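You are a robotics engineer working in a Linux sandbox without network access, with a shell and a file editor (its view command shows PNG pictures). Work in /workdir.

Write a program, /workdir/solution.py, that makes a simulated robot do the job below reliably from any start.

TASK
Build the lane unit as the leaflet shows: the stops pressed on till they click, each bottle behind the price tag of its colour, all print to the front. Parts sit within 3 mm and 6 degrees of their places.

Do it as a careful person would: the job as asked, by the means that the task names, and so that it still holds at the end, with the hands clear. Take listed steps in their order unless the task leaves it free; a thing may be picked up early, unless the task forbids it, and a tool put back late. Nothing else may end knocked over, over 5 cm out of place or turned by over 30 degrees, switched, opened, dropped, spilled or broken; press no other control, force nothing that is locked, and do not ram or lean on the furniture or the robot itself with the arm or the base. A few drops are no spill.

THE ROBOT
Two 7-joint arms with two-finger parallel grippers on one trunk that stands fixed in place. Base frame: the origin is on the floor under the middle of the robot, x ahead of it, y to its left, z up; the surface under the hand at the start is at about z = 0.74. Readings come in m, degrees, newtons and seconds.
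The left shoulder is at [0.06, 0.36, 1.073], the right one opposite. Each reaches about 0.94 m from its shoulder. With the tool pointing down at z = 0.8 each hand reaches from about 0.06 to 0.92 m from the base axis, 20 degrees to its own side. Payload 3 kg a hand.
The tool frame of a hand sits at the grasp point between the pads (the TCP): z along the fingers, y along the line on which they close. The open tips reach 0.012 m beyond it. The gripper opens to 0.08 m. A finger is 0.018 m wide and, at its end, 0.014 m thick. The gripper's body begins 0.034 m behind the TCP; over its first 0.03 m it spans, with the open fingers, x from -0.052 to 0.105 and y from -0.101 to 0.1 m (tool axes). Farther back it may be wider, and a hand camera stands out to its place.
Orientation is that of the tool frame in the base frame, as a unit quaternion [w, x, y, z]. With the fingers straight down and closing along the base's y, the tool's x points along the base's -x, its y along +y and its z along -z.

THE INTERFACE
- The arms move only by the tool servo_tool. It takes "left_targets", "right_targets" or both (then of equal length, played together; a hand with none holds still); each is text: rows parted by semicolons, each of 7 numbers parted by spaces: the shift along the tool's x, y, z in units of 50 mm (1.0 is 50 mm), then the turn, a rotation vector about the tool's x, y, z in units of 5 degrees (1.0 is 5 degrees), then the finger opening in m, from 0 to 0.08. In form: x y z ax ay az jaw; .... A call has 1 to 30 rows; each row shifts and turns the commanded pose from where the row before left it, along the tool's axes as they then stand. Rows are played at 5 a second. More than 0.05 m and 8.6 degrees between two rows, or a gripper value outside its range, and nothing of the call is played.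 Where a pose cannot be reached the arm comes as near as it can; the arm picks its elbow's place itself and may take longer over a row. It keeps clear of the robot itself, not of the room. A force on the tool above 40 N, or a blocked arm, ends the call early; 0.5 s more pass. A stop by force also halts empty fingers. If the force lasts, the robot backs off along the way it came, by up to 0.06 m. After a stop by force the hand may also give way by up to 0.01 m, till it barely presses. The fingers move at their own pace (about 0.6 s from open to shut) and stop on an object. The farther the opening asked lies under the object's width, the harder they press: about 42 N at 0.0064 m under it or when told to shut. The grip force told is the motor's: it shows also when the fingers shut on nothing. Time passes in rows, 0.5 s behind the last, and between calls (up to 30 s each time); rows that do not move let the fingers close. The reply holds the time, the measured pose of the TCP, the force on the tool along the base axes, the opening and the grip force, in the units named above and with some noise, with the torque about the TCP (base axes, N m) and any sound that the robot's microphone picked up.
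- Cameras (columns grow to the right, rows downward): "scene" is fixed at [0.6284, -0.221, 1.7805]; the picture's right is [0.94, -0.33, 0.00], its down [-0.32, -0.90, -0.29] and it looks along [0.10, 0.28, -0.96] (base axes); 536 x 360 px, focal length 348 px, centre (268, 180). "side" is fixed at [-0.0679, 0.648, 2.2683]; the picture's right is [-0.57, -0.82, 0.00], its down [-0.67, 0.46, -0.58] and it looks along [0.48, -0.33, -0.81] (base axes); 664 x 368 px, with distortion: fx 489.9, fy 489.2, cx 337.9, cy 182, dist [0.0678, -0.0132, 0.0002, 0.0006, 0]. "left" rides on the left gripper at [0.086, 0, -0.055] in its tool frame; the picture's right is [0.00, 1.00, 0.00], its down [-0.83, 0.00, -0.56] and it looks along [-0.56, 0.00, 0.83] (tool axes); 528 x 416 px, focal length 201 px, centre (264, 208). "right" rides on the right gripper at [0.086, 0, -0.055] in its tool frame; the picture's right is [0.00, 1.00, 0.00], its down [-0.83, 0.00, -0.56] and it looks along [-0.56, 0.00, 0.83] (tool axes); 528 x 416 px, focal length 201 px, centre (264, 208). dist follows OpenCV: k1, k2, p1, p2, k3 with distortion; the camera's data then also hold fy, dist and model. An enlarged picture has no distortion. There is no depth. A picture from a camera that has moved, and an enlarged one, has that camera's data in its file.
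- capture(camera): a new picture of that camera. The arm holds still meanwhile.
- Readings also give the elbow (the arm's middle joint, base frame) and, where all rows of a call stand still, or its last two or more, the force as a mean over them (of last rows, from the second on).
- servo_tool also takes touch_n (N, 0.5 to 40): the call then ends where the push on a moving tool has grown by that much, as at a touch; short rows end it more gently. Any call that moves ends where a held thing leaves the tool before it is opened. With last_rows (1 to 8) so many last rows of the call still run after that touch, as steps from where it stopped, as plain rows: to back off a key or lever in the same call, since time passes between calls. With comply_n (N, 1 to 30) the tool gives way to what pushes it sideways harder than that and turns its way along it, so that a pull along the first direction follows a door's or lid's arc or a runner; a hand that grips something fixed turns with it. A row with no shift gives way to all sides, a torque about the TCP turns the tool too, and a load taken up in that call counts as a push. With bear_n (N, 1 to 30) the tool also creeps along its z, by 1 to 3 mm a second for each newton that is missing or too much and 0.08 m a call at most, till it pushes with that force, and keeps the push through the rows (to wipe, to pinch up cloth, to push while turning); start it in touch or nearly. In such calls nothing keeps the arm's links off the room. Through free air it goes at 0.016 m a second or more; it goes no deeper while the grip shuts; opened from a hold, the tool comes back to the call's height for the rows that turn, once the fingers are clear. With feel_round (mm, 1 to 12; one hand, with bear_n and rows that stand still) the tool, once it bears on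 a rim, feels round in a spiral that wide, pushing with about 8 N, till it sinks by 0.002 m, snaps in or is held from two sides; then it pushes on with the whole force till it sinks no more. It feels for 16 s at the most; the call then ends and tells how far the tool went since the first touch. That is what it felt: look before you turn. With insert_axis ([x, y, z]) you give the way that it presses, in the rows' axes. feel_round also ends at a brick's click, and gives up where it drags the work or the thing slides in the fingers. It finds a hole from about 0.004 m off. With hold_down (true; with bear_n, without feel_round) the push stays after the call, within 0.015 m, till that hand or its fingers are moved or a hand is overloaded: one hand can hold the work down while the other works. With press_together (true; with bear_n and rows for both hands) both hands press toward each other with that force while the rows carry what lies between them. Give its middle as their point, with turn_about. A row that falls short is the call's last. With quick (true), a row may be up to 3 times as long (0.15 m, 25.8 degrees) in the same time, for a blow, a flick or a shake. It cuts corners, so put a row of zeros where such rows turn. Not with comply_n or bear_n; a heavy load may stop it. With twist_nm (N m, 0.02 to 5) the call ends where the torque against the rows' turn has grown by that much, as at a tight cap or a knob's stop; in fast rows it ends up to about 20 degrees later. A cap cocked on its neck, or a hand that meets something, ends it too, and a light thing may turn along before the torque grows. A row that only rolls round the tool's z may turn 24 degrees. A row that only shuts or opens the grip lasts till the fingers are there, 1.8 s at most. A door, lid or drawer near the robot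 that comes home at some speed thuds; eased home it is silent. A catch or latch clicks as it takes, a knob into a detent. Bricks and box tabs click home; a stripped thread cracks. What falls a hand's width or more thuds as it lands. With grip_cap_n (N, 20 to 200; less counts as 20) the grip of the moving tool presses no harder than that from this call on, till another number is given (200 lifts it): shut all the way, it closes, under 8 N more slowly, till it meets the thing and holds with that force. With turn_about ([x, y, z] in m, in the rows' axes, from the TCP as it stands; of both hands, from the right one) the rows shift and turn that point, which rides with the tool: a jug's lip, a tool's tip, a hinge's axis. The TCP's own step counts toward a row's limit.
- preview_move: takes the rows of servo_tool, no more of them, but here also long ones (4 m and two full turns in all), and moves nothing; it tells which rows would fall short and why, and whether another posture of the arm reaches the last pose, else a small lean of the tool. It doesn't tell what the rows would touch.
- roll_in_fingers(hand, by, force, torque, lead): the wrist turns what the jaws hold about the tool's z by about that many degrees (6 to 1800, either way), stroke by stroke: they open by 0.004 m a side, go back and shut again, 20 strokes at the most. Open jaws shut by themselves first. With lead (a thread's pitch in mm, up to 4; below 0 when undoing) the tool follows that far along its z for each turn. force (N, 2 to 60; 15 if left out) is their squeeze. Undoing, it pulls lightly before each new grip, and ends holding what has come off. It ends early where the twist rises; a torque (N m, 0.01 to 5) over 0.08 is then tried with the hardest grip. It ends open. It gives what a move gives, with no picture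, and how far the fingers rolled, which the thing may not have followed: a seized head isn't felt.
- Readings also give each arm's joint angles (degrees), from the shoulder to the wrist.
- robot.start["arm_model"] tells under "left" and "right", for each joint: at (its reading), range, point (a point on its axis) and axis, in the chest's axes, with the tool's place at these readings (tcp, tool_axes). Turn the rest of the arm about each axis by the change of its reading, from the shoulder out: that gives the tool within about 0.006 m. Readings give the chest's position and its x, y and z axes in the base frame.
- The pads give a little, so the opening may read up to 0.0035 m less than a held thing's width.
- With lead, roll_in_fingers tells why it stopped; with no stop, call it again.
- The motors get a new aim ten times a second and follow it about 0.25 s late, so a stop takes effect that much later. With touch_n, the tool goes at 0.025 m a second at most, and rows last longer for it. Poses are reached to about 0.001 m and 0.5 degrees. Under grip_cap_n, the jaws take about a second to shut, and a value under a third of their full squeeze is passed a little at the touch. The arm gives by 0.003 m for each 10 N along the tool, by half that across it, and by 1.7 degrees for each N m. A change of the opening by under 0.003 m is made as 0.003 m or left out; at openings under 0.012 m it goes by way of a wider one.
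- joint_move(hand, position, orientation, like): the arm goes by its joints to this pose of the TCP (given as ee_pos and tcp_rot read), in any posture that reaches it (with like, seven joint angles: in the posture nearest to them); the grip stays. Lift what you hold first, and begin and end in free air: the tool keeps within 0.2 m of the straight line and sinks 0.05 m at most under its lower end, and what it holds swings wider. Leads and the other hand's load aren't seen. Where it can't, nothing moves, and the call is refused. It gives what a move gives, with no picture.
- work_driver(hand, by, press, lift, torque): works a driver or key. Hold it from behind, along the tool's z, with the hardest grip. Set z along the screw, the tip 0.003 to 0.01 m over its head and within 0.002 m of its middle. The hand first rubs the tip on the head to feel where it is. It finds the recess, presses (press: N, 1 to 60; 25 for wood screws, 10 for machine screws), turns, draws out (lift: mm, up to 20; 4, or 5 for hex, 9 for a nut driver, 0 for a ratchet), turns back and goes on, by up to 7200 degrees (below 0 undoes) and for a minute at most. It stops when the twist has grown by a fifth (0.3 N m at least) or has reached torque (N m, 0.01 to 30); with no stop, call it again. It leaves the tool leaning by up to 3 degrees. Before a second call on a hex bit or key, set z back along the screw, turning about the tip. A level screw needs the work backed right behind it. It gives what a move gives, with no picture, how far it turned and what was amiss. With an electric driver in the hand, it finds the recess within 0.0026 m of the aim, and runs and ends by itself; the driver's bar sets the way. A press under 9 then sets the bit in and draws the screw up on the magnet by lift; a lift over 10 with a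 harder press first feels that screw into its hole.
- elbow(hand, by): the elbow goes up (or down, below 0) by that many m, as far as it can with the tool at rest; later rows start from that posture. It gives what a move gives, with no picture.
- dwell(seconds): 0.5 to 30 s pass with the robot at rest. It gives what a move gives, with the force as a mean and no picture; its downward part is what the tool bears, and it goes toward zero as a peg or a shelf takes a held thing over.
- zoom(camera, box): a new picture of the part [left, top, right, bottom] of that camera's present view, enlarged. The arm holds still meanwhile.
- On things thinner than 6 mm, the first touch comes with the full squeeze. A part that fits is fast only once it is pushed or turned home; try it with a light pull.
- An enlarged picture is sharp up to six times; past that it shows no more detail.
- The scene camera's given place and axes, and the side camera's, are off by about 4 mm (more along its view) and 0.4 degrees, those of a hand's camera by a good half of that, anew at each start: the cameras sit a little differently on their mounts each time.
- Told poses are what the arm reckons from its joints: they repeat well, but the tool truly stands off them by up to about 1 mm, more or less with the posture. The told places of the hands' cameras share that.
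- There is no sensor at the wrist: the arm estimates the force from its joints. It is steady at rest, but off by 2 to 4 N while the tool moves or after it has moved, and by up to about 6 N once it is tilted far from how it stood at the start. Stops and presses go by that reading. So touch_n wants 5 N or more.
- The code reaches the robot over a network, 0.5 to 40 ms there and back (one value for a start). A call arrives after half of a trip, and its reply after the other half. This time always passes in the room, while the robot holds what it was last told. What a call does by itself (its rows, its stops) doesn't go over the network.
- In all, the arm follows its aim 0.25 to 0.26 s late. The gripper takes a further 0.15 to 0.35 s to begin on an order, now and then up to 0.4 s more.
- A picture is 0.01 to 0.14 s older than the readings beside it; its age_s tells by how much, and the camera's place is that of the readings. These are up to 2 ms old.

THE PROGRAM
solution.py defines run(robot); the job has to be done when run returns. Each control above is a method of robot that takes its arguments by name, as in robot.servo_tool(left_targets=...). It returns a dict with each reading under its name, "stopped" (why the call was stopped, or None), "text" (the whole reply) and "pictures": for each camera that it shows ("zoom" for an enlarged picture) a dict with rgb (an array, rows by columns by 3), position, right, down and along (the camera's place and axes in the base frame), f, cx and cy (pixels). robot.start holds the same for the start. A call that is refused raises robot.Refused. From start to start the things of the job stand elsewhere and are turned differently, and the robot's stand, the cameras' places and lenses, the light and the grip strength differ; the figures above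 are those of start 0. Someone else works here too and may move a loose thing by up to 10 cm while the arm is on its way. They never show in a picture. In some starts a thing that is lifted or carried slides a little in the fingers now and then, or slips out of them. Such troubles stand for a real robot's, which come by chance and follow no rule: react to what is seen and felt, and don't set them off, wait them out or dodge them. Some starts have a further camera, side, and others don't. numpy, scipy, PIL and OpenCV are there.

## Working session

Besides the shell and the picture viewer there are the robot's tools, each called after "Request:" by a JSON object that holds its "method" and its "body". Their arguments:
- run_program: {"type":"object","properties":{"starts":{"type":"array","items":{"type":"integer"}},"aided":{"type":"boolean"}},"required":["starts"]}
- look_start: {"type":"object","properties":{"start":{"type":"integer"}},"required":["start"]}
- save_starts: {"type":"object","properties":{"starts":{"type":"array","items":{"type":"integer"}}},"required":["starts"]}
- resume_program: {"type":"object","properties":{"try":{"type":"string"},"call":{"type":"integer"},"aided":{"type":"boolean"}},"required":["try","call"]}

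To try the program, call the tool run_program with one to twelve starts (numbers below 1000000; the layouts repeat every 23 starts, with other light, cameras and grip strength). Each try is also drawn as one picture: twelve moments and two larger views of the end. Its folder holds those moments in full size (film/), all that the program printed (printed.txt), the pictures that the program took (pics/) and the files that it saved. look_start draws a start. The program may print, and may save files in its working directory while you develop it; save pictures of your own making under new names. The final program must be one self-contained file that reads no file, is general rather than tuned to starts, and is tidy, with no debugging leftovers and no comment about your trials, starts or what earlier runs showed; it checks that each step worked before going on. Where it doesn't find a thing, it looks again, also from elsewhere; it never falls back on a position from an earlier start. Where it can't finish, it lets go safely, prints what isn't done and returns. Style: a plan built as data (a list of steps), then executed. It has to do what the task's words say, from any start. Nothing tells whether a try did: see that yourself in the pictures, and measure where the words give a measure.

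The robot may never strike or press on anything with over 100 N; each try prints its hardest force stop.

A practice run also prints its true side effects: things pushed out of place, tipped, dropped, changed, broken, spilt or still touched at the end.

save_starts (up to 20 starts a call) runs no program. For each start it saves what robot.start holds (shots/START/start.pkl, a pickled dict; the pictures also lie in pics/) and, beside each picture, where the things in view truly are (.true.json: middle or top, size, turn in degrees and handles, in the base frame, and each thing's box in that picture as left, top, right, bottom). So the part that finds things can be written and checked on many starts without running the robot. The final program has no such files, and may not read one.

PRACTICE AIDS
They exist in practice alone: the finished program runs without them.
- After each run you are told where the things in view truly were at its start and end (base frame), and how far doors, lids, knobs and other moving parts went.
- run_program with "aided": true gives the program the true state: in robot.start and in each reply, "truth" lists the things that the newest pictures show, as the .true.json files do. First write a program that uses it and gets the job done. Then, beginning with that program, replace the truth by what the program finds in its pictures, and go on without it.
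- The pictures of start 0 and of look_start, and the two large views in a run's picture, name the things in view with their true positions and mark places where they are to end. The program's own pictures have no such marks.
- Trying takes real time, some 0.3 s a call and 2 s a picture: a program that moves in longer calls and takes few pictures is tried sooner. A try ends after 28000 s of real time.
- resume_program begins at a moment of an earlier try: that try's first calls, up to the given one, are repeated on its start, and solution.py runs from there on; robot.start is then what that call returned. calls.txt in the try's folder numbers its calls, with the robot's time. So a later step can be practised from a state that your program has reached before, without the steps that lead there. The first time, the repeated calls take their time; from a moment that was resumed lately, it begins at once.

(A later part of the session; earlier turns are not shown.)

Request:
{"method": "run_program", "body": {"starts": [1,2,3,4,5,6]}}

```text
start 1: the program ran to its end; ended at 634 s after 470 calls; force stops 3, the hardest at 75 N; side effects: lu back is still touched; picture: runs/012_start1/film.png
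truly, at the start (base frame, m): lane divider middle [0.665, 0.338, 0.77], turned -90.0 degrees; lane divider middle [0.665, 0.293, 0.77], turned -90.0 degrees; lane divider middle [0.665, 0.247, 0.77], turned -90.0 degrees; lane divider middle [0.665, 0.202, 0.77], turned -90.0 degrees; front fence middle [0.802, 0.28, 0.764], turned -90.0 degrees; back board middle [0.868, 0.28, 0.821], turned -90.0 degrees; price tag middle [0.745, -0.36, 0.763], turned -90.0 degrees; small shampoo bottle middle [0.801, -0.177, 0.791], turned -70.0 degrees; price tag middle [0.745, -0.21, 0.763], turned -90.0 degrees; small conditioner bottle middle [0.836, -0.321, 0.791], turned -87.0 degrees; price tag middle [0.745, -0.285, 0.763], turned -90.0 degrees; small conditioner bottle middle [0.855, -0.252, 0.791], turned -101.0 degrees; lane stop middle [0.638, -0.158, 0.755], turned -119.0 degrees; lane stop middle [0.628, -0.285, 0.77], turned -66.0 degrees; lane stop middle [0.592, -0.345, 0.77], turned -46.0 degrees; lane unit base middle [0.765, 0.0, 0.755], turned -90.0 degrees
truly, at the end (base frame, m): lane divider middle [0.778, 0.084, 0.778], turned -90.0 degrees; lane divider middle [0.777, 0.028, 0.778], turned -90.0 degrees; lane divider middle [0.777, -0.028, 0.778], turned -90.0 degrees; lane divider middle [0.778, -0.084, 0.778], turned -90.0 degrees; front fence middle [0.723, 0.001, 0.772], turned -90.0 degrees; back board middle [0.866, 0.278, 0.824], turned -90.0 degrees; price tag middle [0.698, 0.056, 0.771], turned -90.0 degrees; small shampoo bottle middle [0.743, 0.057, 0.805], turned -89.0 degrees; price tag middle [0.697, 0.001, 0.771], turned -90.0 degrees; small conditioner bottle middle [0.743, 0.001, 0.805], turned -89.0 degrees; price tag middle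 [0.698, -0.056, 0.771], turned -90.0 degrees; small conditioner bottle middle [0.743, -0.055, 0.805], turned -91.0 degrees; lane stop middle [0.773, 0.056, 0.784], turned -90.0 degrees; lane stop middle [0.773, -0.056, 0.784], turned -90.0 degrees; lane stop middle [0.773, 0.0, 0.784], turned -90.0 degrees; lane unit base middle [0.765, 0.0, 0.755], turned -90.0 degrees
back board: the part does not stay where it is seen
back board: the left arm was stopped: stopped in row 3 (left hand): the force on the tool passed its limit at 50 N (the readings are from after the stop); the commanded pose is now the measured one
None, moves), key=lambda move: move.price))
           ~~~~~~~~~~~~~^^^^^^^^^^^^^^^^^^^^^^^^^^^^^^^^^^^^^^^^^^^^^^^^^^^^^^^^^^^^^^
  File "solution.py", line 1178, in set_down
    self.go(arm, raised(tool, 20))
    ~~~~~~~^^^^^^^^^^^^^^^^^^^^^^^
  File "solution.py", line 1076, in go
    return arm.follow(self.planner.way(arm, goal))
           ~~~~~~~~~~^^^^^^^^^^^^^^^^^^^^^^^^^^^^^
  File "solution.py", line 791, in follow
    raise Trouble(f"the {self.name} arm was stopped: {stopped}")
<run_path>.Trouble: the left arm was stopped: stopped in row 2 (left hand): the force on the tool passed its limit at 75 N (the readings are from after the stop); the commanded pose is now the measured one

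start 2: the program ran to its end; ended at 378 s after 289 calls; force stops 0; side effects: lu tag green is still touched; picture: runs/012_start2/film.png
truly, at the start (base frame, m): lane divider middle [0.665, 0.387, 0.77], turned -90.0 degrees; lane divider middle [0.665, 0.342, 0.77], turned -90.0 degrees; lane divider middle [0.665, 0.297, 0.77], turned -90.0 degrees; lane divider middle [0.665, 0.252, 0.77], turned -90.0 degrees; front fence middle [0.802, 0.33, 0.764], turned -90.0 degrees; back board middle [0.868, 0.33, 0.821], turned -90.0 degrees; price tag middle [0.745, -0.31, 0.763], turned -90.0 degrees; small shampoo bottle middle [0.894, -0.175, 0.791], turned -86.0 degrees; price tag middle [0.745, -0.16, 0.763], turned -90.0 degrees; small conditioner bottle middle [0.826, -0.326, 0.791], turned -136.0 degrees; price tag middle [0.745, -0.235, 0.763], turned -90.0 degrees; small conditioner bottle middle [0.815, -0.13, 0.791], turned -109.0 degrees; lane stop middle [0.687, -0.192, 0.77], turned -63.0 degrees; lane stop middle [0.615, -0.128, 0.755], turned 150.0 degrees; lane stop middle [0.633, -0.311, 0.77], turned -73.0 degrees; lane unit base middle [0.765, 0.05, 0.755], turned -90.0 degrees
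truly, at the end (base frame, m): lane divider middle [0.778, 0.078, 0.778], turned -90.0 degrees; lane divider middle [0.778, 0.133, 0.778], turned -90.0 degrees; lane divider middle [0.778, 0.022, 0.778], turned -90.0 degrees; lane divider middle [0.778, -0.034, 0.778], turned -90.0 degrees; front fence middle [0.802, 0.33, 0.764], turned -90.0 degrees; back board middle [0.868, 0.33, 0.821], turned -90.0 degrees; price tag middle [0.7, 0.089, 0.85], turned -91.0 degrees; small shampoo bottle middle [0.894, -0.175, 0.791], turned -86.0 degrees; price tag middle [0.745, -0.16, 0.763], turned -90.0 degrees; small conditioner bottle middle [0.826, -0.326, 0.791], turned -136.0 degrees; price tag middle [0.619, -0.001, 0.757], turned -49.0 degrees; small conditioner bottle middle [0.815, -0.13, 0.791], turned -109.0 degrees; lane stop middle [0.774, -0.006, 0.784], turned -90.0 degrees; lane stop middle [0.774, 0.106, 0.784], turned -90.0 degrees; lane stop middle [0.774, 0.05, 0.784], turned -91.0 degrees; lane unit base middle [0.765, 0.05, 0.755], turned -90.0 degrees
orange price tag: the part cannot be lined up with its place
green price tag: the part cannot be lined up with its place
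nnot be lined up with its place")
<run_path>.Trouble: the part cannot be lined up with its place

During handling of the above exception, another exception occurred:

Traceback (most recent call last):
  File "solution.py", line 1450, in run
    try: _run(r)
         ~~~~^^^
  File "solution.py", line 1338, in run
    execute(cell, plan)
    ~~~~~~~^^^^^^^^^^^^
  File "solution.py", line 1332, in execute
    cell.recover()
    ~~~~~~~~~~~~^^
  File "solution.py", line 1268, in recover
    self.put_away(arm)
    ~~~~~~~~~~~~~^^^^^
  File "solution.py", line 1259, in put_away
    raise Trouble("there is no place to put the part down")
<run_path>.Trouble: there is no place to put the part down

start 3: the program ran to its end; ended at 794 s after 554 calls; force stops 6, the hardest at 56 N; side effects: lu back is still touched; picture: runs/012_start3/film.png
truly, at the start (base frame, m): lane divider middle [0.665, 0.437, 0.77], turned -90.0 degrees; lane divider middle [0.665, 0.392, 0.77], turned -90.0 degrees; lane divider middle [0.665, 0.347, 0.77], turned -90.0 degrees; lane divider middle [0.665, 0.302, 0.77], turned -90.0 degrees; front fence middle [0.802, 0.38, 0.764], turned -90.0 degrees; back board middle [0.868, 0.38, 0.821], turned -90.0 degrees; price tag middle [0.745, -0.26, 0.763], turned -90.0 degrees; small shampoo bottle middle [0.871, -0.19, 0.791], turned -72.0 degrees; price tag middle [0.745, -0.11, 0.763], turned -90.0 degrees; small conditioner bottle middle [0.843, -0.301, 0.791], turned -110.0 degrees; price tag middle [0.745, -0.185, 0.763], turned -90.0 degrees; small conditioner bottle middle [0.824, -0.082, 0.791], turned 0.0 degrees; lane stop middle [0.644, -0.012, 0.77], turned -81.0 degrees; lane stop middle [0.577, -0.103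, 0.77], turned -99.0 degrees; lane stop middle [0.621, -0.296, 0.77], turned -86.0 degrees; lane unit base middle [0.765, 0.1, 0.755], turned -90.0 degrees
truly, at the end (base frame, m): lane divider middle [0.778, 0.016, 0.778], turned -90.0 degrees; lane divider middle [0.778, 0.127, 0.778], turned -90.0 degrees; lane divider middle [0.778, 0.184, 0.778], turned -90.0 degrees; lane divider middle [0.778, 0.07, 0.778], turned -90.0 degrees; front fence middle [0.724, 0.1, 0.772], turned 90.0 degrees; back board middle [0.866, 0.38, 0.823], turned -90.0 degrees; price tag middle [0.704, 0.156, 0.767], turned -90.0 degrees; small shampoo bottle middle [0.744, 0.156, 0.805], turned -90.0 degrees; price tag middle [0.698, 0.1, 0.771], turned -90.0 degrees; small conditioner bottle middle [0.744, 0.101, 0.805], turned -92.0 degrees; price tag middle [0.698, 0.044, 0.771], turned -90.0 degrees; small conditioner bottle middle [0.743, 0.044, 0.805], turned -91.0 degrees; lane stop middle [0.774, 0.156, 0.784], turned -90.0 degrees; lane stop middle [0.773, 0.1, 0.784], turned -90.0 degrees; lane stop middle [0.773, 0.044, 0.784], turned -90.0 degrees; lane unit base middle [0.765, 0.1, 0.755], turned -90.0 degrees
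yellow bottle: the part does not go into its place
back board: the left arm was stopped: stopped in row 4 (left hand): the force on the tool passed its limit at 54 N (the readings are from after the stop); the commanded pose is now the measured one
None, moves), key=lambda move: move.price))
           ~~~~~~~~~~~~~^^^^^^^^^^^^^^^^^^^^^^^^^^^^^^^^^^^^^^^^^^^^^^^^^^^^^^^^^^^^^^
  File "solution.py", line 1178, in set_down
    self.go(arm, raised(tool, 20))
    ~~~~~~~^^^^^^^^^^^^^^^^^^^^^^^
  File "solution.py", line 1076, in go
    return arm.follow(self.planner.way(arm, goal))
           ~~~~~~~~~~^^^^^^^^^^^^^^^^^^^^^^^^^^^^^
  File "solution.py", line 791, in follow
    raise Trouble(f"the {self.name} arm was stopped: {stopped}")
<run_path>.Trouble: the left arm was stopped: stopped in row 2 (left hand): the force on the tool passed its limit at 51 N (the readings are from after the stop); the commanded pose is now the measured one

start 4: the program ran to its end; ended at 860 s after 597 calls; force stops 0; side effects: none; picture: runs/012_start4/film.png
truly, at the start (base frame, m): lane divider middle [0.665, 0.337, 0.77], turned -90.0 degrees; lane divider middle [0.665, 0.292, 0.77], turned -90.0 degrees; lane divider middle [0.665, 0.247, 0.77], turned -90.0 degrees; lane divider middle [0.665, 0.202, 0.77], turned -90.0 degrees; front fence middle [0.802, 0.28, 0.764], turned -90.0 degrees; back board middle [0.868, 0.28, 0.821], turned -90.0 degrees; price tag middle [0.745, -0.36, 0.763], turned -90.0 degrees; small shampoo bottle middle [0.95, -0.259, 0.791], turned -66.0 degrees; price tag middle [0.745, -0.21, 0.763], turned -90.0 degrees; small conditioner bottle middle [0.812, -0.379, 0.791], turned -74.0 degrees; price tag middle [0.745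, -0.285, 0.763], turned -90.0 degrees; small conditioner bottle middle [0.808, -0.16, 0.791], turned -46.0 degrees; lane stop middle [0.633, -0.2, 0.77], turned -101.0 degrees; lane stop middle [0.634, -0.289, 0.755], turned -125.0 degrees; lane stop middle [0.655, -0.388, 0.77], turned -38.0 degrees; lane unit base middle [0.765, 0.0, 0.755], turned -90.0 degrees
truly, at the end (base frame, m): lane divider middle [0.777, 0.083, 0.778], turned -90.0 degrees; lane divider middle [0.778, 0.027, 0.778], turned -91.0 degrees; lane divider middle [0.777, -0.03, 0.778], turned -90.0 degrees; lane divider middle [0.778, -0.085, 0.782], turned -90.0 degrees; front fence middle [0.723, -0.001, 0.772], turned 90.0 degrees; back board middle [0.868, 0.28, 0.821], turned -90.0 degrees; price tag middle [0.698, 0.055, 0.771], turned -90.0 degrees; small shampoo bottle middle [0.744, 0.053, 0.805], turned -89.0 degrees; price tag middle [0.698, -0.001, 0.771], turned -90.0 degrees; small conditioner bottle middle [0.744, -0.002, 0.805], turned -90.0 degrees; price tag middle [0.697, -0.057, 0.771], turned -90.0 degrees; small conditioner bottle middle [0.743, -0.058, 0.805], turned -91.0 degrees; lane stop middle [0.773, -0.057, 0.784], turned -90.0 degrees; lane stop middle [0.773, 0.055, 0.784], turned -90.0 degrees; lane stop middle [0.773, -0.001, 0.784], turned -91.0 degrees
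orange price tag: the part cannot be lined up with its place
green price tag: the part cannot be lined up with its place
front fence: the left hand has no clear way
back board: no grasp suits the part

start 5: the program ran to its end; ended at 222 s after 112 calls; force stops 0; side effects: none; picture: runs/012_start5/film.png
truly, at the start (base frame, m): lane divider middle [0.665, 0.387, 0.77], turned -90.0 degrees; lane divider middle [0.665, 0.342, 0.77], turned -90.0 degrees; lane divider middle [0.665, 0.297, 0.77], turned -90.0 degrees; lane divider middle [0.665, 0.252, 0.77], turned -90.0 degrees; front fence middle [0.802, 0.33, 0.764], turned -90.0 degrees; back board middle [0.868, 0.33, 0.821], turned -90.0 degrees; price tag middle [0.745, -0.31, 0.763], turned -90.0 degrees; small shampoo bottle middle [0.797, -0.238, 0.791], turned -72.0 degrees; price tag middle [0.745, -0.16, 0.763], turned -90.0 degrees; small conditioner bottle middle [0.867, -0.284, 0.791], turned -126.0 degrees; price tag middle [0.745, -0.235, 0.763], turned -90.0 degrees; small conditioner bottle middle [0.823, -0.147, 0.791], turned -55.0 degrees; lane stop middle [0.615, -0.031, 0.755], turned -95.0 degrees; lane stop middle [0.635, -0.192, 0.755], turned 154.0 degrees; lane stop middle [0.583, -0.273, 0.77], turned -77.0 degrees
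truly, at the end (base frame, m): lane divider middle [0.665, 0.387, 0.77], turned -90.0 degrees; lane divider middle [0.665, 0.342, 0.77], turned -90.0 degrees; lane divider middle [0.665, 0.297, 0.77], turned -90.0 degrees; lane divider middle [0.665, 0.252, 0.77], turned -90.0 degrees; front fence middle [0.802, 0.33, 0.764], turned -90.0 degrees; back board middle [0.868, 0.33, 0.821], turned -90.0 degrees; price tag middle [0.745, -0.31, 0.763], turned -90.0 degrees; small shampoo bottle middle [0.797, -0.238, 0.791], turned -72.0 degrees; price tag middle [0.745, -0.16, 0.763], turned -90.0 degrees; small conditioner bottle middle [0.867, -0.284, 0.791], turned -126.0 degrees; price tag middle [0.745, -0.235, 0.763], turned -90.0 degrees; small conditioner bottle middle [0.823, -0.147, 0.791], turned -55.0 degrees; lane stop middle [0.649, 0.061, 0.755], turned -113.0 degrees; lane stop middle [0.773, -0.007, 0.784], turned -91.0 degrees; lane stop middle [0.581, -0.275, 0.77], turned -77.0 degrees
right stop: the part slipped out of the fingers
left stop: the fingers did not close on the part
middle stop: the part slipped out of the fingers
left stop: the part slipped out of the fingers

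start 6: the program ran to its end; ended at 509 s after 352 calls; force stops 0; side effects: none; picture: runs/012_start6/film.png
truly, at the start (base frame, m): lane divider middle [0.665, 0.287, 0.77], turned -90.0 degrees; lane divider middle [0.665, 0.242, 0.77], turned -90.0 degrees; lane divider middle [0.665, 0.197, 0.77], turned -90.0 degrees; lane divider middle [0.665, 0.152, 0.77], turned -90.0 degrees; front fence middle [0.802, 0.23, 0.764], turned -90.0 degrees; back board middle [0.868, 0.23, 0.821], turned -90.0 degrees; price tag middle [0.745, -0.41, 0.763], turned -90.0 degrees; small shampoo bottle middle [0.955, -0.316, 0.791], turned -59.0 degrees; price tag middle [0.745, -0.26, 0.763], turned -90.0 degrees; small conditioner bottle middle [0.791, -0.467, 0.791], turned -123.0 degrees; price tag middle [0.745, -0.335, 0.763], turned -90.0 degrees; small conditioner bottle middle [0.947, -0.23, 0.791], turned -79.0 degrees; lane stop middle [0.631, -0.188, 0.755], turned 160.0 degrees; lane stop middle [0.609, -0.29, 0.77], turned -64.0 degrees; lane stop middle [0.655, -0.398, 0.77], turned -60.0 degrees
truly, at the end (base frame, m): lane divider middle [0.777, 0.034, 0.778], turned -90.0 degrees; lane divider middle [0.777, -0.022, 0.778], turned -90.0 degrees; lane divider middle [0.778, -0.078, 0.778], turned -90.0 degrees; lane divider middle [0.778, -0.134, 0.778], turned -90.0 degrees; front fence middle [0.62, 0.002, 0.758], turned -70.0 degrees; back board middle [0.868, 0.23, 0.821], turned -90.0 degrees; price tag middle [0.698, 0.005, 0.771], turned -90.0 degrees; small shampoo bottle middle [0.955, -0.316, 0.791], turned -59.0 degrees; price tag middle [0.698, -0.05, 0.771], turned -90.0 degrees; small conditioner bottle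 middle [0.791, -0.467, 0.791], turned -123.0 degrees; price tag middle [0.698, -0.106, 0.771], turned -90.0 degrees; small conditioner bottle middle [0.947, -0.23, 0.791], turned -79.0 degrees; lane stop middle [0.773, -0.05, 0.784], turned -90.0 degrees; lane stop middle [0.773, -0.106, 0.784], turned -90.0 degrees; lane stop middle [0.773, 0.006, 0.784], turned -90.0 degrees; lane unit base middle [0.765, -0.05, 0.755], turned -90.0 degrees
middle left divider: the part slipped out of the fingers
front fence: the left hand has no clear way
front fence: the left hand has no clear way
front fence: the left hand has no clear way
Traceback (most recent call last):
  File "solution.py", line 1450, in run
    try: _run(r)
         ~~~~^^^
  File "solution.py", line 1340, in run
    cell.go(arm, arm.aside)
    ~~~~~~~^^^^^^^^^^^^^^^^
  File "solution.py", line 1076, in go
    return arm.follow(self.planner.way(arm, goal))
                      ~~~~~~~~~~~~~~~~^^^^^^^^^^^
  File "solution.py", line 1038, in way
    raise Blocked(f"the {arm.name} hand has no clear way")
<run_path>.Blocked: the left hand has no clear way
```

```bash
cd /workdir; dev/lg 012_start1 | grep -n "=====" | cut -c1-60 | tr '\n' ';'; echo; W=200 dev/lg 012_start1 440 470 | grep -v "^ \|check bottle" | head -48
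```

```text
20:[12] ===== right stop 128s;31:[42] ===== middle stop 176s;44:[76] ===== left stop 215s;60:[122] ===== left divider 266s;68:[150] ===== middle left divider 299s;76:[177] ===== middle right divider 330s;85:[207] ===== right divider 372s;94:[237] ===== orange price tag 416s;108:[265] ===== green price tag 446s;119:[283] ===== yellow price tag 473s;134:[321] ===== front fence 518s;145:[359] ===== orange bottle 577s;155:[381] ===== green bottle 605s;164:[409] ===== yellow bottle 634s;178:[443] ===== back board 672s;185:[456] ===== back board 681s;
[440]     r t=598.9 1  (743.3 3.1 903.5) F (0.7 -1.2 0.9) op 25.1 
[441]     r t=602.4 14 {'touch_n': 6} (743.1 3.1 841.7) F (-0.6 -1.9 0.0) op 25.1 stopped in row 14 (right hand): TOUCH
[441]   felt True part on base (-20.8 0.2 15.2)(0.1 -0.1 0.2) from (-21.0 -0.0 77.0)(-0.2 0.3 -0.3)
[442]     r t=603.8 1  (743.1 3.1 841.8) F (-0.6 -1.9 -0.4) op 33.8 
[443]     r t=605.5 6  (742.9 2.9 911.4) F (0.5 -0.5 0.4) op 33.8 
[443] ===== back board 672s
[444]     r t=608.2 10  (696.0 -155.8 1003.4) F (2.4 2.2 0.8) op 33.8 
[445]     l t=611.6 11  (862.9 359.6 925.8) F (0.6 -2.9 -1.4) op 28.5 
[446] check board/teal sup 0.51 e 0.65 len 3.7 moved (0.6 20.9 -0.0)(0.0 -0.0 0.7)
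[447]     l t=612.9 3  (860.1 362.5 927.4) F (1.6 -2.8 -0.6) op 28.5 
[448] check board/teal sup 0.60 e 0.91 len 3.7 moved (0.2 -22.7 0.2)(0.0 0.0 -0.6)
[449]     l t=614.3 3  (862.9 356.5 925.3) F (1.3 -0.9 -1.7) op 28.5 
[450] check board/teal sup 0.48 e 0.61 len 3.7 moved (-0.5 27.0 -0.1)(0.0 -0.0 0.7)
[451]     l t=615.7 3  (859.8 367.2 926.7) F (0.4 -2.4 -1.6) op 28.5 
[452] check board/teal sup 0.60 e 0.91 len 3.7 moved (-0.1 -25.8 0.2)(0.0 0.0 -0.7)
[453]     l t=617.1 3  (862.8 357.7 925.3) F (0.4 -1.1 -1.5) op 28.5 
[454] check board/teal sup 0.47 e 0.66 len 5.2 moved (-0.3 27.4 -0.1)(0.0 -0.1 0.6)
[454] TROUBLE back board the part does not stay where it is seen
[455]     l t=618.3 1  (862.8 357.7 925.3) F (0.4 -1.2 -1.3) op 34.6 
[456]     l t=619.8 5  (854.8 357.9 995.7) F (1.2 -1.0 -1.5) op 34.6 
[456] ===== back board 681s
[457]     l t=621.6 4  (862.1 368.3 925.6) F (-0.3 -1.5 -2.1) op 28.5 
[458] check board/teal sup 0.57 e 0.87 len 3.7 moved (0.1 -24.7 0.3)(0.0 0.0 -0.6)
[459]     l t=622.9 3  (862.3 360.4 926.8) F (-0.2 -1.3 -0.3) op 28.5 
[460] check board/teal sup 0.56 e 0.81 len 3.7 moved (-0.0 2.4 0.1)(0.0 0.0 0.2)
[460] TAKE board/teal left 48 (0 78 136) w 4 lean25 r712 q-97 -> lean25 r707 q-77 final
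[461]     l t=623.7 1  (861.7 364.5 926.2) F (-0.8 -1.8 -0.5) op 28.5 
[462]     l t=624.4 1  (860.4 364.0 926.7) F (-0.4 -1.3 -0.9) op 28.5 
[463]     l t=626.9 10 {'touch_n': 8} (863.9 362.8 882.1) F (1.6 -0.6 -1.8) op 28.5 
[464]     l t=627.8 1  (862.2 363.5 881.1) F (0.3 -2.4 -1.8) op 28.5 
[465]     l t=628.5 1  (863.2 363.8 881.3) F (-0.4 -0.4 -0.8) op 28.5 
[466]     l t=629.2 1  (863.2 363.9 882.4) F (-0.2 0.0 -0.3) op 28.5 
[467]     l t=630.3 1  (864.8 363.9 882.5) F (14.7 -0.4 -0.5) op 4.2 
[468]     l t=631.4 5  (864.9 363.5 883.2) F (12.0 0.6 -2.7) op 4.2 stops so far: 1, the hardest at 50 N | stopped in row 3 (left hand): the force on the tool passed its limit at 50 N (the readings ar
[468] TROUBLE back board the left arm was stopped: stopped in row 3 (left hand): the force on the tool passed its limit at 50 N (the readings are from after the stop); the commanded pose is now the me
[469]     l t=632.4 5  (864.8 363.3 883.4) F (9.1 2.0 -1.2) op 4.2 stops so far: 2, the hardest at 50 N | stopped in row 3 (left hand): the force on the tool passed its limit at 48 N (the readings are
[470]     l t=633.5 15  (864.3 359.7 906.9) F (0.9 -2.3 3.7) op 3.4 stops so far: 3, the hardest at 75 N | stopped in row 2 (left hand): the force on the tool passed its limit at 75 N (the readings ar
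[470] Traceback (most recent call last):
[470] END 691s
```

```bash
cd /workdir && W=180 dev/lg 012_start5 13 112 | grep -v "check bottle" | grep -v ' 1  (' | head -70
```

```text
[13]     l t=46.1 8  (638.1 201.9 968.2) F (-0.1 -2.1 1.6) op 79.9 
[14]     r t=49.2 11  (569.9 -276.7 869.3) F (-0.9 -1.5 -0.4) op 54.0 
[15] check stop/black sup 0.72 e 0.76 len 6.1 moved (-0.5 -0.1 0.4)(-0.5 -0.0 -0.0)
[15] check stop/black sup 0.92 e 0.97 len 5.2 moved (0.6 0.1 -0.4)(-0.0 -0.0 0.0)
[15] TAKE stop/black right 1 (-13 0 54) w 34 lean15 r392 q-4 -> lean15 r656 q30 final
[16]     r t=50.5 3  (569.8 -276.1 838.0) F (-1.2 -0.3 -0.3) op 54.0 
[17]     r t=53.0 10 {'touch_n': 8} (570.0 -275.8 792.2) F (-1.3 1.1 0.2) op 54.0 
[21]     r t=57.3 5  (569.5 -277.7 830.2) F (-2.1 0.1 -1.9) op 0.0 stopped in row 5 (right hand): the held thing left the tool
[21] TROUBLE right stop the part slipped out of the fingers
[23]     r t=59.9 5  (569.1 -277.7 899.2) F (-0.9 0.1 -3.0) op 6.0 
[23] ===== left stop 159s
[24]     l t=66.5 13  (499.7 420.8 1050.4) F (1.8 -1.5 -2.7) op 79.9 
[25]     r t=69.8 9  (629.0 -33.1 870.1) F (-1.7 0.4 -0.9) op 49.6 
[26] check stop/black sup 0.81 e 0.94 len 6.1 moved (-0.9 1.4 -0.1)(0.9 0.0 0.0)
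[26] check stop/black sup 0.92 e 0.89 len 7.1 moved (-1.3 -0.3 -0.9)(-0.2 0.0 0.0)
[26] TAKE stop/black right 11 (10 0 15) w 30 lean30 r519 q50 -> lean45 r608 q73 via
[27]     r t=71.5 5  (629.0 -33.5 809.8) F (-1.4 -0.8 -0.6) op 49.6 
[29]     r t=74.6 9 {'touch_n': 8} (629.0 -32.5 763.2) F (-1.5 -0.5 0.0) op 49.6 
[33] TROUBLE left stop the fingers did not close on the part
[35]     r t=80.8 5  (629.7 -33.0 833.6) F (-1.4 0.9 1.3) op 6.0 
[35] ===== middle stop 175s
[36]     r t=85.3 3  (628.7 -33.7 869.7) F (-0.8 -1.0 1.0) op 50.1 
[37] check stop/black sup 0.80 e 0.93 len 6.1 moved (-0.0 1.0 0.1)(-0.1 -0.0 0.0)
[37] find stop/black 0.74 (668.1 14.0 754.5)(-1.5 -90.0 -1.5) 
[37] check stop/black sup 0.74 e 0.81 len 6.6 moved (1.0 50.4 -19.6)(3.0 0.0 0.0)
[38]     r t=90.7 17  (497.9 -419.9 1050.7) F (-0.6 0.0 -1.1) op 50.1 
[39]     l t=95.2 17  (652.4 13.4 870.8) F (1.6 -0.1 1.3) op 50.0 
[40] check stop/black sup 0.86 e 0.91 len 7.1 moved (-0.3 -0.1 -0.2)(-0.2 0.0 -0.0)
[40] TAKE stop/black left 10 (10 0 15) w 30 lean30 r543 q41 -> lean45 r644 q-58 via
[41]     l t=96.8 5  (653.4 14.5 809.2) F (1.1 -1.4 1.5) op 50.0 
[42]     l t=99.1 9 {'touch_n': 8} (653.8 14.9 764.9) F (-0.1 -1.6 0.9) op 50.0 
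[47]     l t=105.8 5  (653.3 13.9 800.8) F (-1.4 -0.7 0.3) op 0.0 stopped in row 5 (left hand): the held thing left the tool
[47] TROUBLE middle stop the part slipped out of the fingers
[49]     l t=108.4 5  (653.6 14.1 870.8) F (-0.5 -0.4 1.7) op 6.0 
[49] ===== right stop 193s
[50]     l t=114.6 17  (499.2 420.1 1048.9) F (2.2 -0.2 -0.8) op 6.0 
[51]     r t=118.3 16  (628.9 -207.8 869.7) F (-1.1 0.7 -1.4) op 50.1 
[52] check stop/black sup 0.73 e 0.74 len 7.4 moved (-0.2 -1.7 1.8)(-0.2 0.0 0.0)
[52] TAKE stop/black right 16 (10 0 15) w 30 lean45 r631 q-43 -> lean30 r550 q-113 via
[53]     r t=120.0 5  (628.9 -205.4 807.7) F (-2.0 2.0 -0.1) op 50.1 
[54]     r t=122.3 9 {'touch_n': 8} (628.1 -205.3 763.8) F (0.1 -0.4 -1.3) op 50.1 
[59]     r t=127.7 5  (628.6 -205.9 807.3) F (0.2 -1.2 -2.3) op 30.0 
[60]     r t=131.1 14  (622.9 -164.7 782.3) F (-1.3 0.1 -2.5) op 30.0 
[61]     r t=132.8 5 {'touch_n': 5} (622.7 -164.2 759.8) F (-0.1 -1.9 -0.9) op 30.0 stopped in row 5 (right hand): TOUCH
[61]   felt True part on base (-144.0 -208.3 2.9)(-7.8 -13.6 -59.7) from (-143.9 -208.8 25.4)(-7.7 -13.5 -59.7)
[63]     r t=135.5 6  (622.4 -164.9 829.8) F (-1.0 0.6 -1.2) op 46.1 
[64]     l t=138.6 13  (638.9 201.4 967.5) F (0.3 0.0 3.0) op 6.0 
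[65]     r t=144.3 26  (609.8 -140.6 870.1) F (0.7 -1.1 -0.7) op 54.0 
[66] check stop/black sup 0.55 e 0.75 len 5.7 moved (12.1 -2.9 -0.2)(-0.0 -0.0 -14.1)
[67]     r t=145.8 4  (615.9 -151.9 869.5) F (-1.8 -0.4 -0.4) op 54.0 
[68] check stop/black sup 0.72 e 0.97 len 5.2 moved (1.1 3.7 -0.7)(-0.0 -0.0 14.6)
[68] TAKE stop/black right 2 (-13 0 54) w 34 lean10 r507 q85 -> lean10 r669 q29 final
[69]     r t=147.1 3  (616.5 -153.4 838.8) F (-0.7 1.0 0.5) op 54.0 
[70]     r t=149.6 10 {'touch_n': 8} (616.4 -154.1 792.3) F (-1.6 -1.1 -0.4) op 54.0 
[75]     r t=154.8 5  (615.8 -153.1 837.8) F (-2.8 -0.6 -0.9) op 34.0 
[76]     r t=157.4 10  (758.6 -6.6 851.3) F (-1.5 -0.2 -0.7) op 34.0 
[77]     r t=159.1 6 {'touch_n': 8} (759.7 -5.8 826.1) F (-1.8 -0.6 -0.3) op 34.0 
[77]   felt False part on base (9.0 -54.8 32.7)(0.4 -0.1 -0.0) from (7.9 -56.1 57.9)(-0.2 -0.2 0.0)
[80] register True sup 0.72 e 0.77 len 16.0 (763.8 49.6 739.2)(-0.0 0.1 -0.0) ['(-0.00 0.00 -0.00 -0.02 -0.05 0.02)', '(-0.25 -0.31 -0.29 0.06 0.03 0.00)']
[80] in_hand stop/black sup 0.45 e 0.67 len 7.7 slid (0.3 0.2 -0.4)(0.2 -1.5 0.5) on base (9.3 -55.5 33.3)(0.1 -1.0 -0.4)
[82]     r t=162.3 2 {'touch_n': 8} (760.1 -5.9 818.7) F (-1.6 0.4 1.8) op 34.0 
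[82]   felt False part on base (8.8 -55.4 25.8)(0.0 -0.1 0.0) from (8.9 -56.2 33.2)(0.1 -0.1 0.1)
[91]     r t=169.3 4 {'touch_n': 6} (759.1 -7.0 813.1) F (-0.3 1.2 -1.0) op 34.0 stopped in row 3 (right hand): TOUCH
[91]   felt True part on base (7.6 -56.5 20.2)(0.0 0.1 0.0) from (8.6 -55.3 26.2)(0.0 -0.1 0.0)
[92]     r t=186.8 5 {'bear_n': 8, 'feel_round': 3} (758.0 -6.7 806.9) F (-0.8 0.4 5.3) op 34.0 the right tool went since the first touch: [-0.0013, -0.0001, -0.001]
[93]     r t=187.8 2 {'touch_n': 6} (758.3 -7.1 807.3) F (-1.7 -0.2 -0.7) op 34.0 stopped in row 2 (right hand): TOUCH
[93]   felt True part on base (6.9 -56.9 14.4)(0.0 0.1 -1.3) from (6.9 -56.9 14.0)(-0.3 -0.2 -1.7)
[94]     r t=190.1 10 {'touch_n': 26} (759.7 -6.8 806.1) F (-4.0 -2.4 2.0) op 34.0 heard: snap | stopped in row 8 (right hand): TOUCH
[94]   felt True part on base (8.7 -56.6 13.3)(0.0 -0.3 -1.4) from (6.9 -56.9 14.4)(0.0 0.1 -1.3)
[96]     r t=193.1 6  (758.9 -7.4 875.1) F (0.3 0.2 -1.2) op 42.0 
```

```bash
cd /workdir && for r in runs/012_start*; do echo $r $(grep -c TAKE $r/log.txt) takes; grep -B3 "TROUBLE.*slipped" $r/log.txt | cut -c1-150; grep "in_hand" $r/log.txt | awk '{s=$0; sub(/.*slid \(/,"",s); gsub(/[()]/," ",s); split(s,a," "); if (a[1]^2+a[3]^2>9 || a[5]^2>9) print}' | cut -c1-150; done
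```

```text
runs/012_start1 18 takes
[57] in_hand stop/black sup 0.37 e 0.59 len 7.9 slid (2.4 0.1 -2.1)(0.5 -0.9 0.6) on base (6.1 -0.3 33.1)(0.1 -0.8 -0.6)
[252] in_hand tag/orange sup 0.61 e 0.48 len 10.0 slid (-3.1 -0.1 2.7)(-0.1 3.3 -0.4) on base (-63.0 -54.9 30.8)(0.0 3.5 0.5)
[425] in_hand bottle/yellow sup 0.59 e 0.53 len 9.8 slid (2.0 -0.1 -3.3)(-0.4 -1.0 3.7) on base (-21.8 3.7 86.8)(1.1 1.2 -3.9)
runs/012_start2 10 takes
[171] in_hand divider/white sup 0.95 e 0.98 len 5.5 slid (1.2 -0.1 3.8)(0.3 -1.7 0.1) on base (13.9 -28.3 36.8)(-0.3 -1.8 -0.2)
[226] in_hand tag/orange sup 0.65 e 0.57 len 10.3 slid (-3.0 -0.2 2.0)(0.2 3.7 0.9) on base (-64.9 -56.3 31.8)(-0.4 3.8 -1.4)
[266] in_hand tag/green sup 0.67 e 0.59 len 12.1 slid (-3.7 -0.1 1.9)(0.2 6.7 0.2) on base (-62.1 49.6 29.0)(-0.2 6.5 -0.0)
[271] in_hand tag/green sup 0.65 e 0.54 len 10.1 slid (-8.7 0.7 5.0)(-0.4 10.0 -0.8) on base (-68.4 58.8 26.1)(0.1 10.0 0.3)
[276] in_hand tag/green sup 0.65 e 0.53 len 8.0 slid (-1.7 0.2 -0.7)(-0.2 7.7 -0.5) on base (-72.0 61.7 23.9)(0.3 7.7 0.2)
runs/012_start3 17 takes
[201] in_hand tag/orange sup 0.70 e 0.67 len 9.3 slid (-4.0 -0.1 1.6)(-0.1 4.0 -0.3) on base (-66.3 -57.2 31.9)(-0.5 4.1 -0.3)
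[221] in_hand tag/green sup 0.80 e 0.74 len 8.8 slid (-3.4 -0.2 1.4)(0.1 25.0 -0.5) on base (-82.1 60.8 35.7)(-0.3 25.3 -0.2)
[245] in_hand tag/green sup 0.67 e 0.62 len 9.6 slid (-2.7 0.1 2.0)(-0.3 -2.7 0.4) on base (-69.0 54.8 31.5)(0.9 -2.0 3.3)
runs/012_start4 19 takes
[194] in_hand divider/white sup 0.65 e 0.73 len 5.6 slid (10.7 0.2 13.9)(-0.8 -2.3 0.1) on base (14.3 -83.3 21.9)(0.9 -2.4 0.7)
[224] in_hand tag/orange sup 0.67 e 0.54 len 9.7 slid (-3.7 -0.1 2.3)(0.0 3.4 -0.4) on base (-63.7 -56.2 30.7)(-0.2 3.6 0.4)
[307] in_hand tag/green sup 0.59 e 0.57 len 14.0 slid (-0.8 0.0 0.4)(-0.1 -5.0 0.3) on base (-63.7 48.8 26.0)(-0.0 -4.9 -0.5)
[312] in_hand tag/green sup 0.65 e 0.52 len 14.6 slid (0.0 0.0 -0.0)(-0.3 4.7 0.3) on base (-67.6 56.5 24.8)(0.4 4.6 0.2)
[322] in_hand tag/green sup 0.52 e 0.44 len 14.3 slid (-0.1 -0.0 -0.5)(0.3 4.3 -0.5) on base (-75.5 63.0 30.3)(-0.3 4.6 1.9)
[327] in_hand tag/green sup 0.64 e 0.61 len 13.2 slid (-0.1 -0.1 0.1)(0.0 -5.5 -0.3) on base (-66.0 50.6 27.5)(-0.1 -6.0 0.2)
[337] in_hand tag/green sup 0.63 e 0.60 len 13.2 slid (-0.9 0.1 0.4)(0.4 -3.2 -0.4) on base (-64.4 62.1 25.3)(-0.5 -3.6 0.5)
[342] in_hand tag/green sup 0.65 e 0.53 len 14.3 slid (0.8 -0.1 -0.5)(-0.0 4.5 0.2) on base (-68.8 50.2 26.0)(-0.3 4.4 0.1)
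[367] in_hand tag/yellow sup 0.68 e 0.55 len 14.4 slid (-3.6 -0.1 2.0)(0.5 3.8 1.0) on base (-59.8 -4.1 27.3)(-0.6 3.6 -0.5)
[486] in_hand bottle/orange sup 0.71 e 0.69 len 14.8 slid (2.6 0.1 18.5)(0.4 0.1 2.2) on base (-18.9 -55.1 65.4)(0.1 -0.0 -2.1)
runs/012_start5 6 takes
[19]     r t=54.5 1  (569.9 -276.0 792.8) F (-1.1 1.6 -0.7) op 54.0 
[20]     r t=56.1 1  (570.1 -276.7 793.0) F (-1.8 2.0 0.5) op 34.0 
[21]     r t=57.3 5  (569.5 -277.7 830.2) F (-2.1 0.1 -1.9) op 0.0 stopped in row 5 (right hand): the held thing left the tool
[21] TROUBLE right stop the part slipped out of the fingers
--
[45]     l t=103.0 1  (653.4 13.3 764.5) F (0.1 -2.4 0.0) op 50.0 
[46]     l t=104.6 1  (653.4 13.3 764.5) F (0.1 -2.4 -0.1) op 30.0 
[47]     l t=105.8 5  (653.3 13.9 800.8) F (-1.4 -0.7 0.3) op 0.0 stopped in row 5 (left hand): the held thing left the tool
[47] TROUBLE middle stop the part slipped out of the fingers
--
[109]     l t=214.2 1  (654.8 12.8 765.7) F (3.1 -1.6 -1.0) op 30.0 
[110]     l t=215.7 5  (654.5 12.8 810.7) F (2.4 0.3 -0.3) op 30.0 
[111]     l t=217.9 17  (635.7 24.2 811.2) F (2.9 -1.6 1.1) op 0.0 stopped in row 9 (left hand): the held thing left the tool
[111] TROUBLE left stop the part slipped out of the fingers
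runs/012_start6 13 takes
[134]     l t=209.8 1  (677.8 241.1 788.1) F (0.1 -0.3 1.3) op 24.1 
[135]     l t=210.9 1  (677.9 241.4 788.1) F (0.1 0.1 1.6) op 4.0 
[136]     l t=212.4 5  (677.2 241.7 831.6) F (0.3 1.6 1.3) op 0.0 stopped in row 5 (left hand): the held thing left the tool
[136] TROUBLE middle left divider the part slipped out of the fingers
[154] in_hand divider/white sup 0.72 e 0.80 len 6.1 slid (-2.0 0.1 2.3)(0.6 -0.2 -0.2) on base (16.2 -84.9 40.0)(-0.7 -0.3 -0.0)
[218] in_hand divider/white sup 0.82 e 0.92 len 5.6 slid (-2.2 -0.0 -6.0)(0.3 -7.5 0.3) on base (18.1 28.3 45.0)(-0.3 -7.5 -0.3)
[247] in_hand tag/green sup 0.69 e 0.62 len 12.1 slid (-5.1 0.0 2.2)(-0.1 3.0 -0.0) on base (-71.5 62.5 29.5)(-0.1 3.0 -0.4)
```

```bash
cd /workdir && W=170 dev/lg 012_start2 225 270 | grep -v "check bottle" | head -60
```

```text
[226] register True sup 0.61 e 0.63 len 9.6 (764.2 49.7 739.4)(-0.0 -0.2 0.1) ['(-0.01 -0.02 0.01 0.04 0.06 0.06)', '(0.64 -0.07 -3.05 0.32 0.30 -0.22)']
[226] in_hand tag/orange sup 0.65 e 0.57 len 10.3 slid (-3.0 -0.2 2.0)(0.2 3.7 0.9) on base (-64.9 -56.3 31.8)(-0.4 3.8 -1.4)
[227]     r t=319.9 1  (694.0 -6.7 801.0) F (-0.8 -1.1 -0.3) op 43.7 
[228]     r t=320.9 2 {'touch_n': 8} (694.2 -6.1 793.8) F (-0.5 -1.4 1.0) op 43.7 
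[228]   felt False part on base (-66.6 -55.8 24.6)(-0.1 -0.3 0.2) from (-66.9 -56.2 31.8)(0.3 -0.1 0.1)
[231] register True sup 0.60 e 0.56 len 9.4 (767.7 45.9 736.8)(0.1 -0.4 0.4) ['(0.01 0.01 -0.07 -0.18 0.29 -0.09)', '(-0.44 0.87 1.77 0.12 0.12 -0.18)']
[231] in_hand tag/orange sup 0.66 e 0.57 len 9.1 slid (-0.4 0.1 0.2)(-0.3 0.5 0.3) on base (-68.9 -51.2 25.8)(0.2 0.3 -0.7)
[232]     r t=323.3 1  (696.0 -10.4 795.5) F (-0.3 0.4 -2.3) op 43.7 
[233]     r t=324.0 1 {'touch_n': 8} (696.5 -11.1 793.3) F (-1.2 -0.9 1.3) op 43.7 
[233]   felt False part on base (-66.5 -56.3 25.2)(-0.2 0.2 -0.1) from (-67.1 -55.3 27.4)(0.3 0.4 -0.1)
[236] register True sup 0.54 e 0.61 len 9.4 (764.3 49.9 739.5)(-0.0 -0.2 0.0) ['(-0.01 -0.00 0.02 -0.09 0.08 -0.00)', '(0.45 -1.00 -0.01 0.06 0.11 0.19)']
[236] in_hand tag/orange sup 0.66 e 0.56 len 9.1 slid (-0.1 -0.0 0.1)(-0.2 -0.2 -0.6) on base (-63.9 -61.0 24.4)(-0.0 -0.2 1.2)
[237]     r t=326.7 1  (692.7 -5.9 796.7) F (1.1 -2.2 -0.5) op 43.7 
[238]     r t=327.4 1 {'touch_n': 8} (694.3 -6.1 794.7) F (-0.5 -1.2 0.3) op 43.7 
[238]   felt False part on base (-66.1 -56.1 25.3)(-0.1 -0.1 -0.2) from (-67.7 -55.8 27.3)(0.0 -0.1 0.3)
[241] register True sup 0.65 e 0.60 len 9.5 (769.3 47.1 735.2)(0.2 -0.5 0.4) ['(0.02 0.00 -0.11 0.20 0.34 -0.25)', '(0.34 2.11 2.48 0.00 0.27 -0.19)']
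[241] in_hand tag/orange sup 0.67 e 0.54 len 9.1 slid (0.1 -0.1 -0.1)(0.1 0.0 -0.1) on base (-69.9 -54.3 28.2)(-0.2 -0.0 -0.8)
[242]     r t=329.9 1  (696.5 -7.8 794.7) F (-1.5 -0.9 1.6) op 43.7 
[243]     r t=330.6 1 {'touch_n': 8} (697.3 -7.5 792.1) F (0.1 -1.1 0.9) op 43.7 
[243]   felt False part on base (-66.9 -55.7 25.4)(-0.2 0.1 0.2) from (-67.7 -56.0 28.0)(-0.2 0.1 0.2)
[246] register True sup 0.61 e 0.57 len 9.5 (769.2 44.1 735.8)(0.1 -0.6 0.4) ['(0.02 0.03 -0.05 0.03 0.44 -0.25)', '(-1.57 1.21 3.64 0.03 0.12 -0.07)']
[246] in_hand tag/orange sup 0.66 e 0.55 len 9.1 slid (-0.0 0.0 0.1)(0.1 -0.0 -0.1) on base (-67.7 -51.3 26.3)(-0.3 0.1 0.2)
[247]     r t=333.1 1  (698.0 -12.2 793.6) F (0.5 -1.2 0.1) op 43.7 
[248]     r t=333.8 1 {'touch_n': 8} (698.8 -13.3 791.3) F (0.3 -2.4 0.4) op 43.7 
[248]   felt False part on base (-66.5 -56.5 25.3)(0.2 0.1 -0.1) from (-67.3 -55.4 27.6)(0.2 0.1 -0.1)
[248] TROUBLE orange price tag the part cannot be lined up with its place
[249]     r t=335.3 5  (698.4 -13.0 861.1) F (-0.9 -0.4 -0.8) op 43.7 
[250]     r t=337.5 8  (617.9 -2.7 789.9) F (-1.0 -1.6 1.6) op 43.7 
[251]     r t=339.0 5 {'touch_n': 5} (616.4 -1.2 768.3) F (0.1 -1.9 2.4) op 43.7 
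[251]   felt False part on base (-150.0 -41.6 2.9)(0.3 0.4 39.6) from (-148.3 -43.4 24.5)(-0.3 0.6 39.6)
[252]     r t=340.1 1  (616.5 -1.7 767.1) F (-0.1 -1.5 0.7) op 59.5 
[253]     r t=342.0 6  (616.9 -1.6 837.6) F (-1.3 -0.4 -1.0) op 59.5 
[253] ===== green price tag 436s
[254]     l t=343.8 5  (564.3 313.2 999.7) F (0.1 -0.7 -1.8) op 11.9 
[255]     r t=346.6 11  (742.5 -312.4 871.5) F (0.0 -1.3 0.0) op 63.7 
[256] check tag/green sup 0.80 e 0.75 len 8.4 moved (0.6 1.2 -0.1)(-0.0 0.0 -0.2)
[256] TAKE tag/green right 6 (0 0 28) w 44 lean15 r561 q5 -> lean15 r668 q40 final
[257]     r t=348.3 4  (744.5 -309.9 818.5) F (-0.2 -2.0 1.1) op 63.7 
[258]     r t=350.6 9 {'touch_n': 8} (745.3 -309.6 773.4) F (-1.1 -1.0 -0.5) op 63.7 
[259]     r t=351.3 1  (743.9 -310.3 773.3) F (0.7 -2.2 -0.9) op 63.7 
[260]     r t=352.9 1  (743.9 -310.5 773.3) F (0.8 -2.5 0.2) op 44.1 
[261]     r t=354.4 5  (743.4 -310.1 818.8) F (0.1 -2.6 -1.0) op 44.1 
[262]     r t=358.0 14  (702.1 99.3 820.5) F (-1.5 -1.9 0.1) op 44.1 
[263]     r t=359.5 5 {'touch_n': 8} (701.5 99.2 796.6) F (0.4 -0.9 0.0) op 44.1 
[263]   felt False part on base (-66.3 56.0 32.4)(0.1 -0.0 -0.2) from (-65.6 56.0 56.3)(-0.0 0.1 -0.2)
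[266] register True sup 0.49 e 0.57 len 9.5 (765.2 49.3 738.8)(0.1 -0.3 -0.0) ['(-0.00 0.00 0.04 -0.07 0.11 -0.01)', '(0.87 -0.95 0.40 -0.06 0.05 0.28)']
[266] in_hand tag/green sup 0.67 e 0.59 len 12.1 slid (-3.7 -0.1 1.9)(0.2 6.7 0.2) on base (-62.1 49.6 29.0)(-0.2 6.5 -0.0)
[267]     r t=362.3 1  (693.4 105.2 796.0) F (0.1 -2.0 -0.9) op 44.1 
[268]     r t=363.0 1 {'touch_n': 8} (693.2 105.4 792.2) F (0.1 -0.9 1.4) op 44.1 
[268]   felt False part on base (-67.1 56.0 25.1)(0.1 -0.2 -0.0) from (-66.9 55.8 28.9)(-0.0 -0.2 0.5)
```

```bash
cd /workdir && python3 -c "
import cv2,numpy as np
a=[cv2.imread(f) for f in ('runs/012_start2/o226_hand.jpg','runs/012_start2/o231_hand.jpg')]
cv2.imwrite('/tmp/m.jpg',np.vstack(a))"
```

```text
(no output)
```

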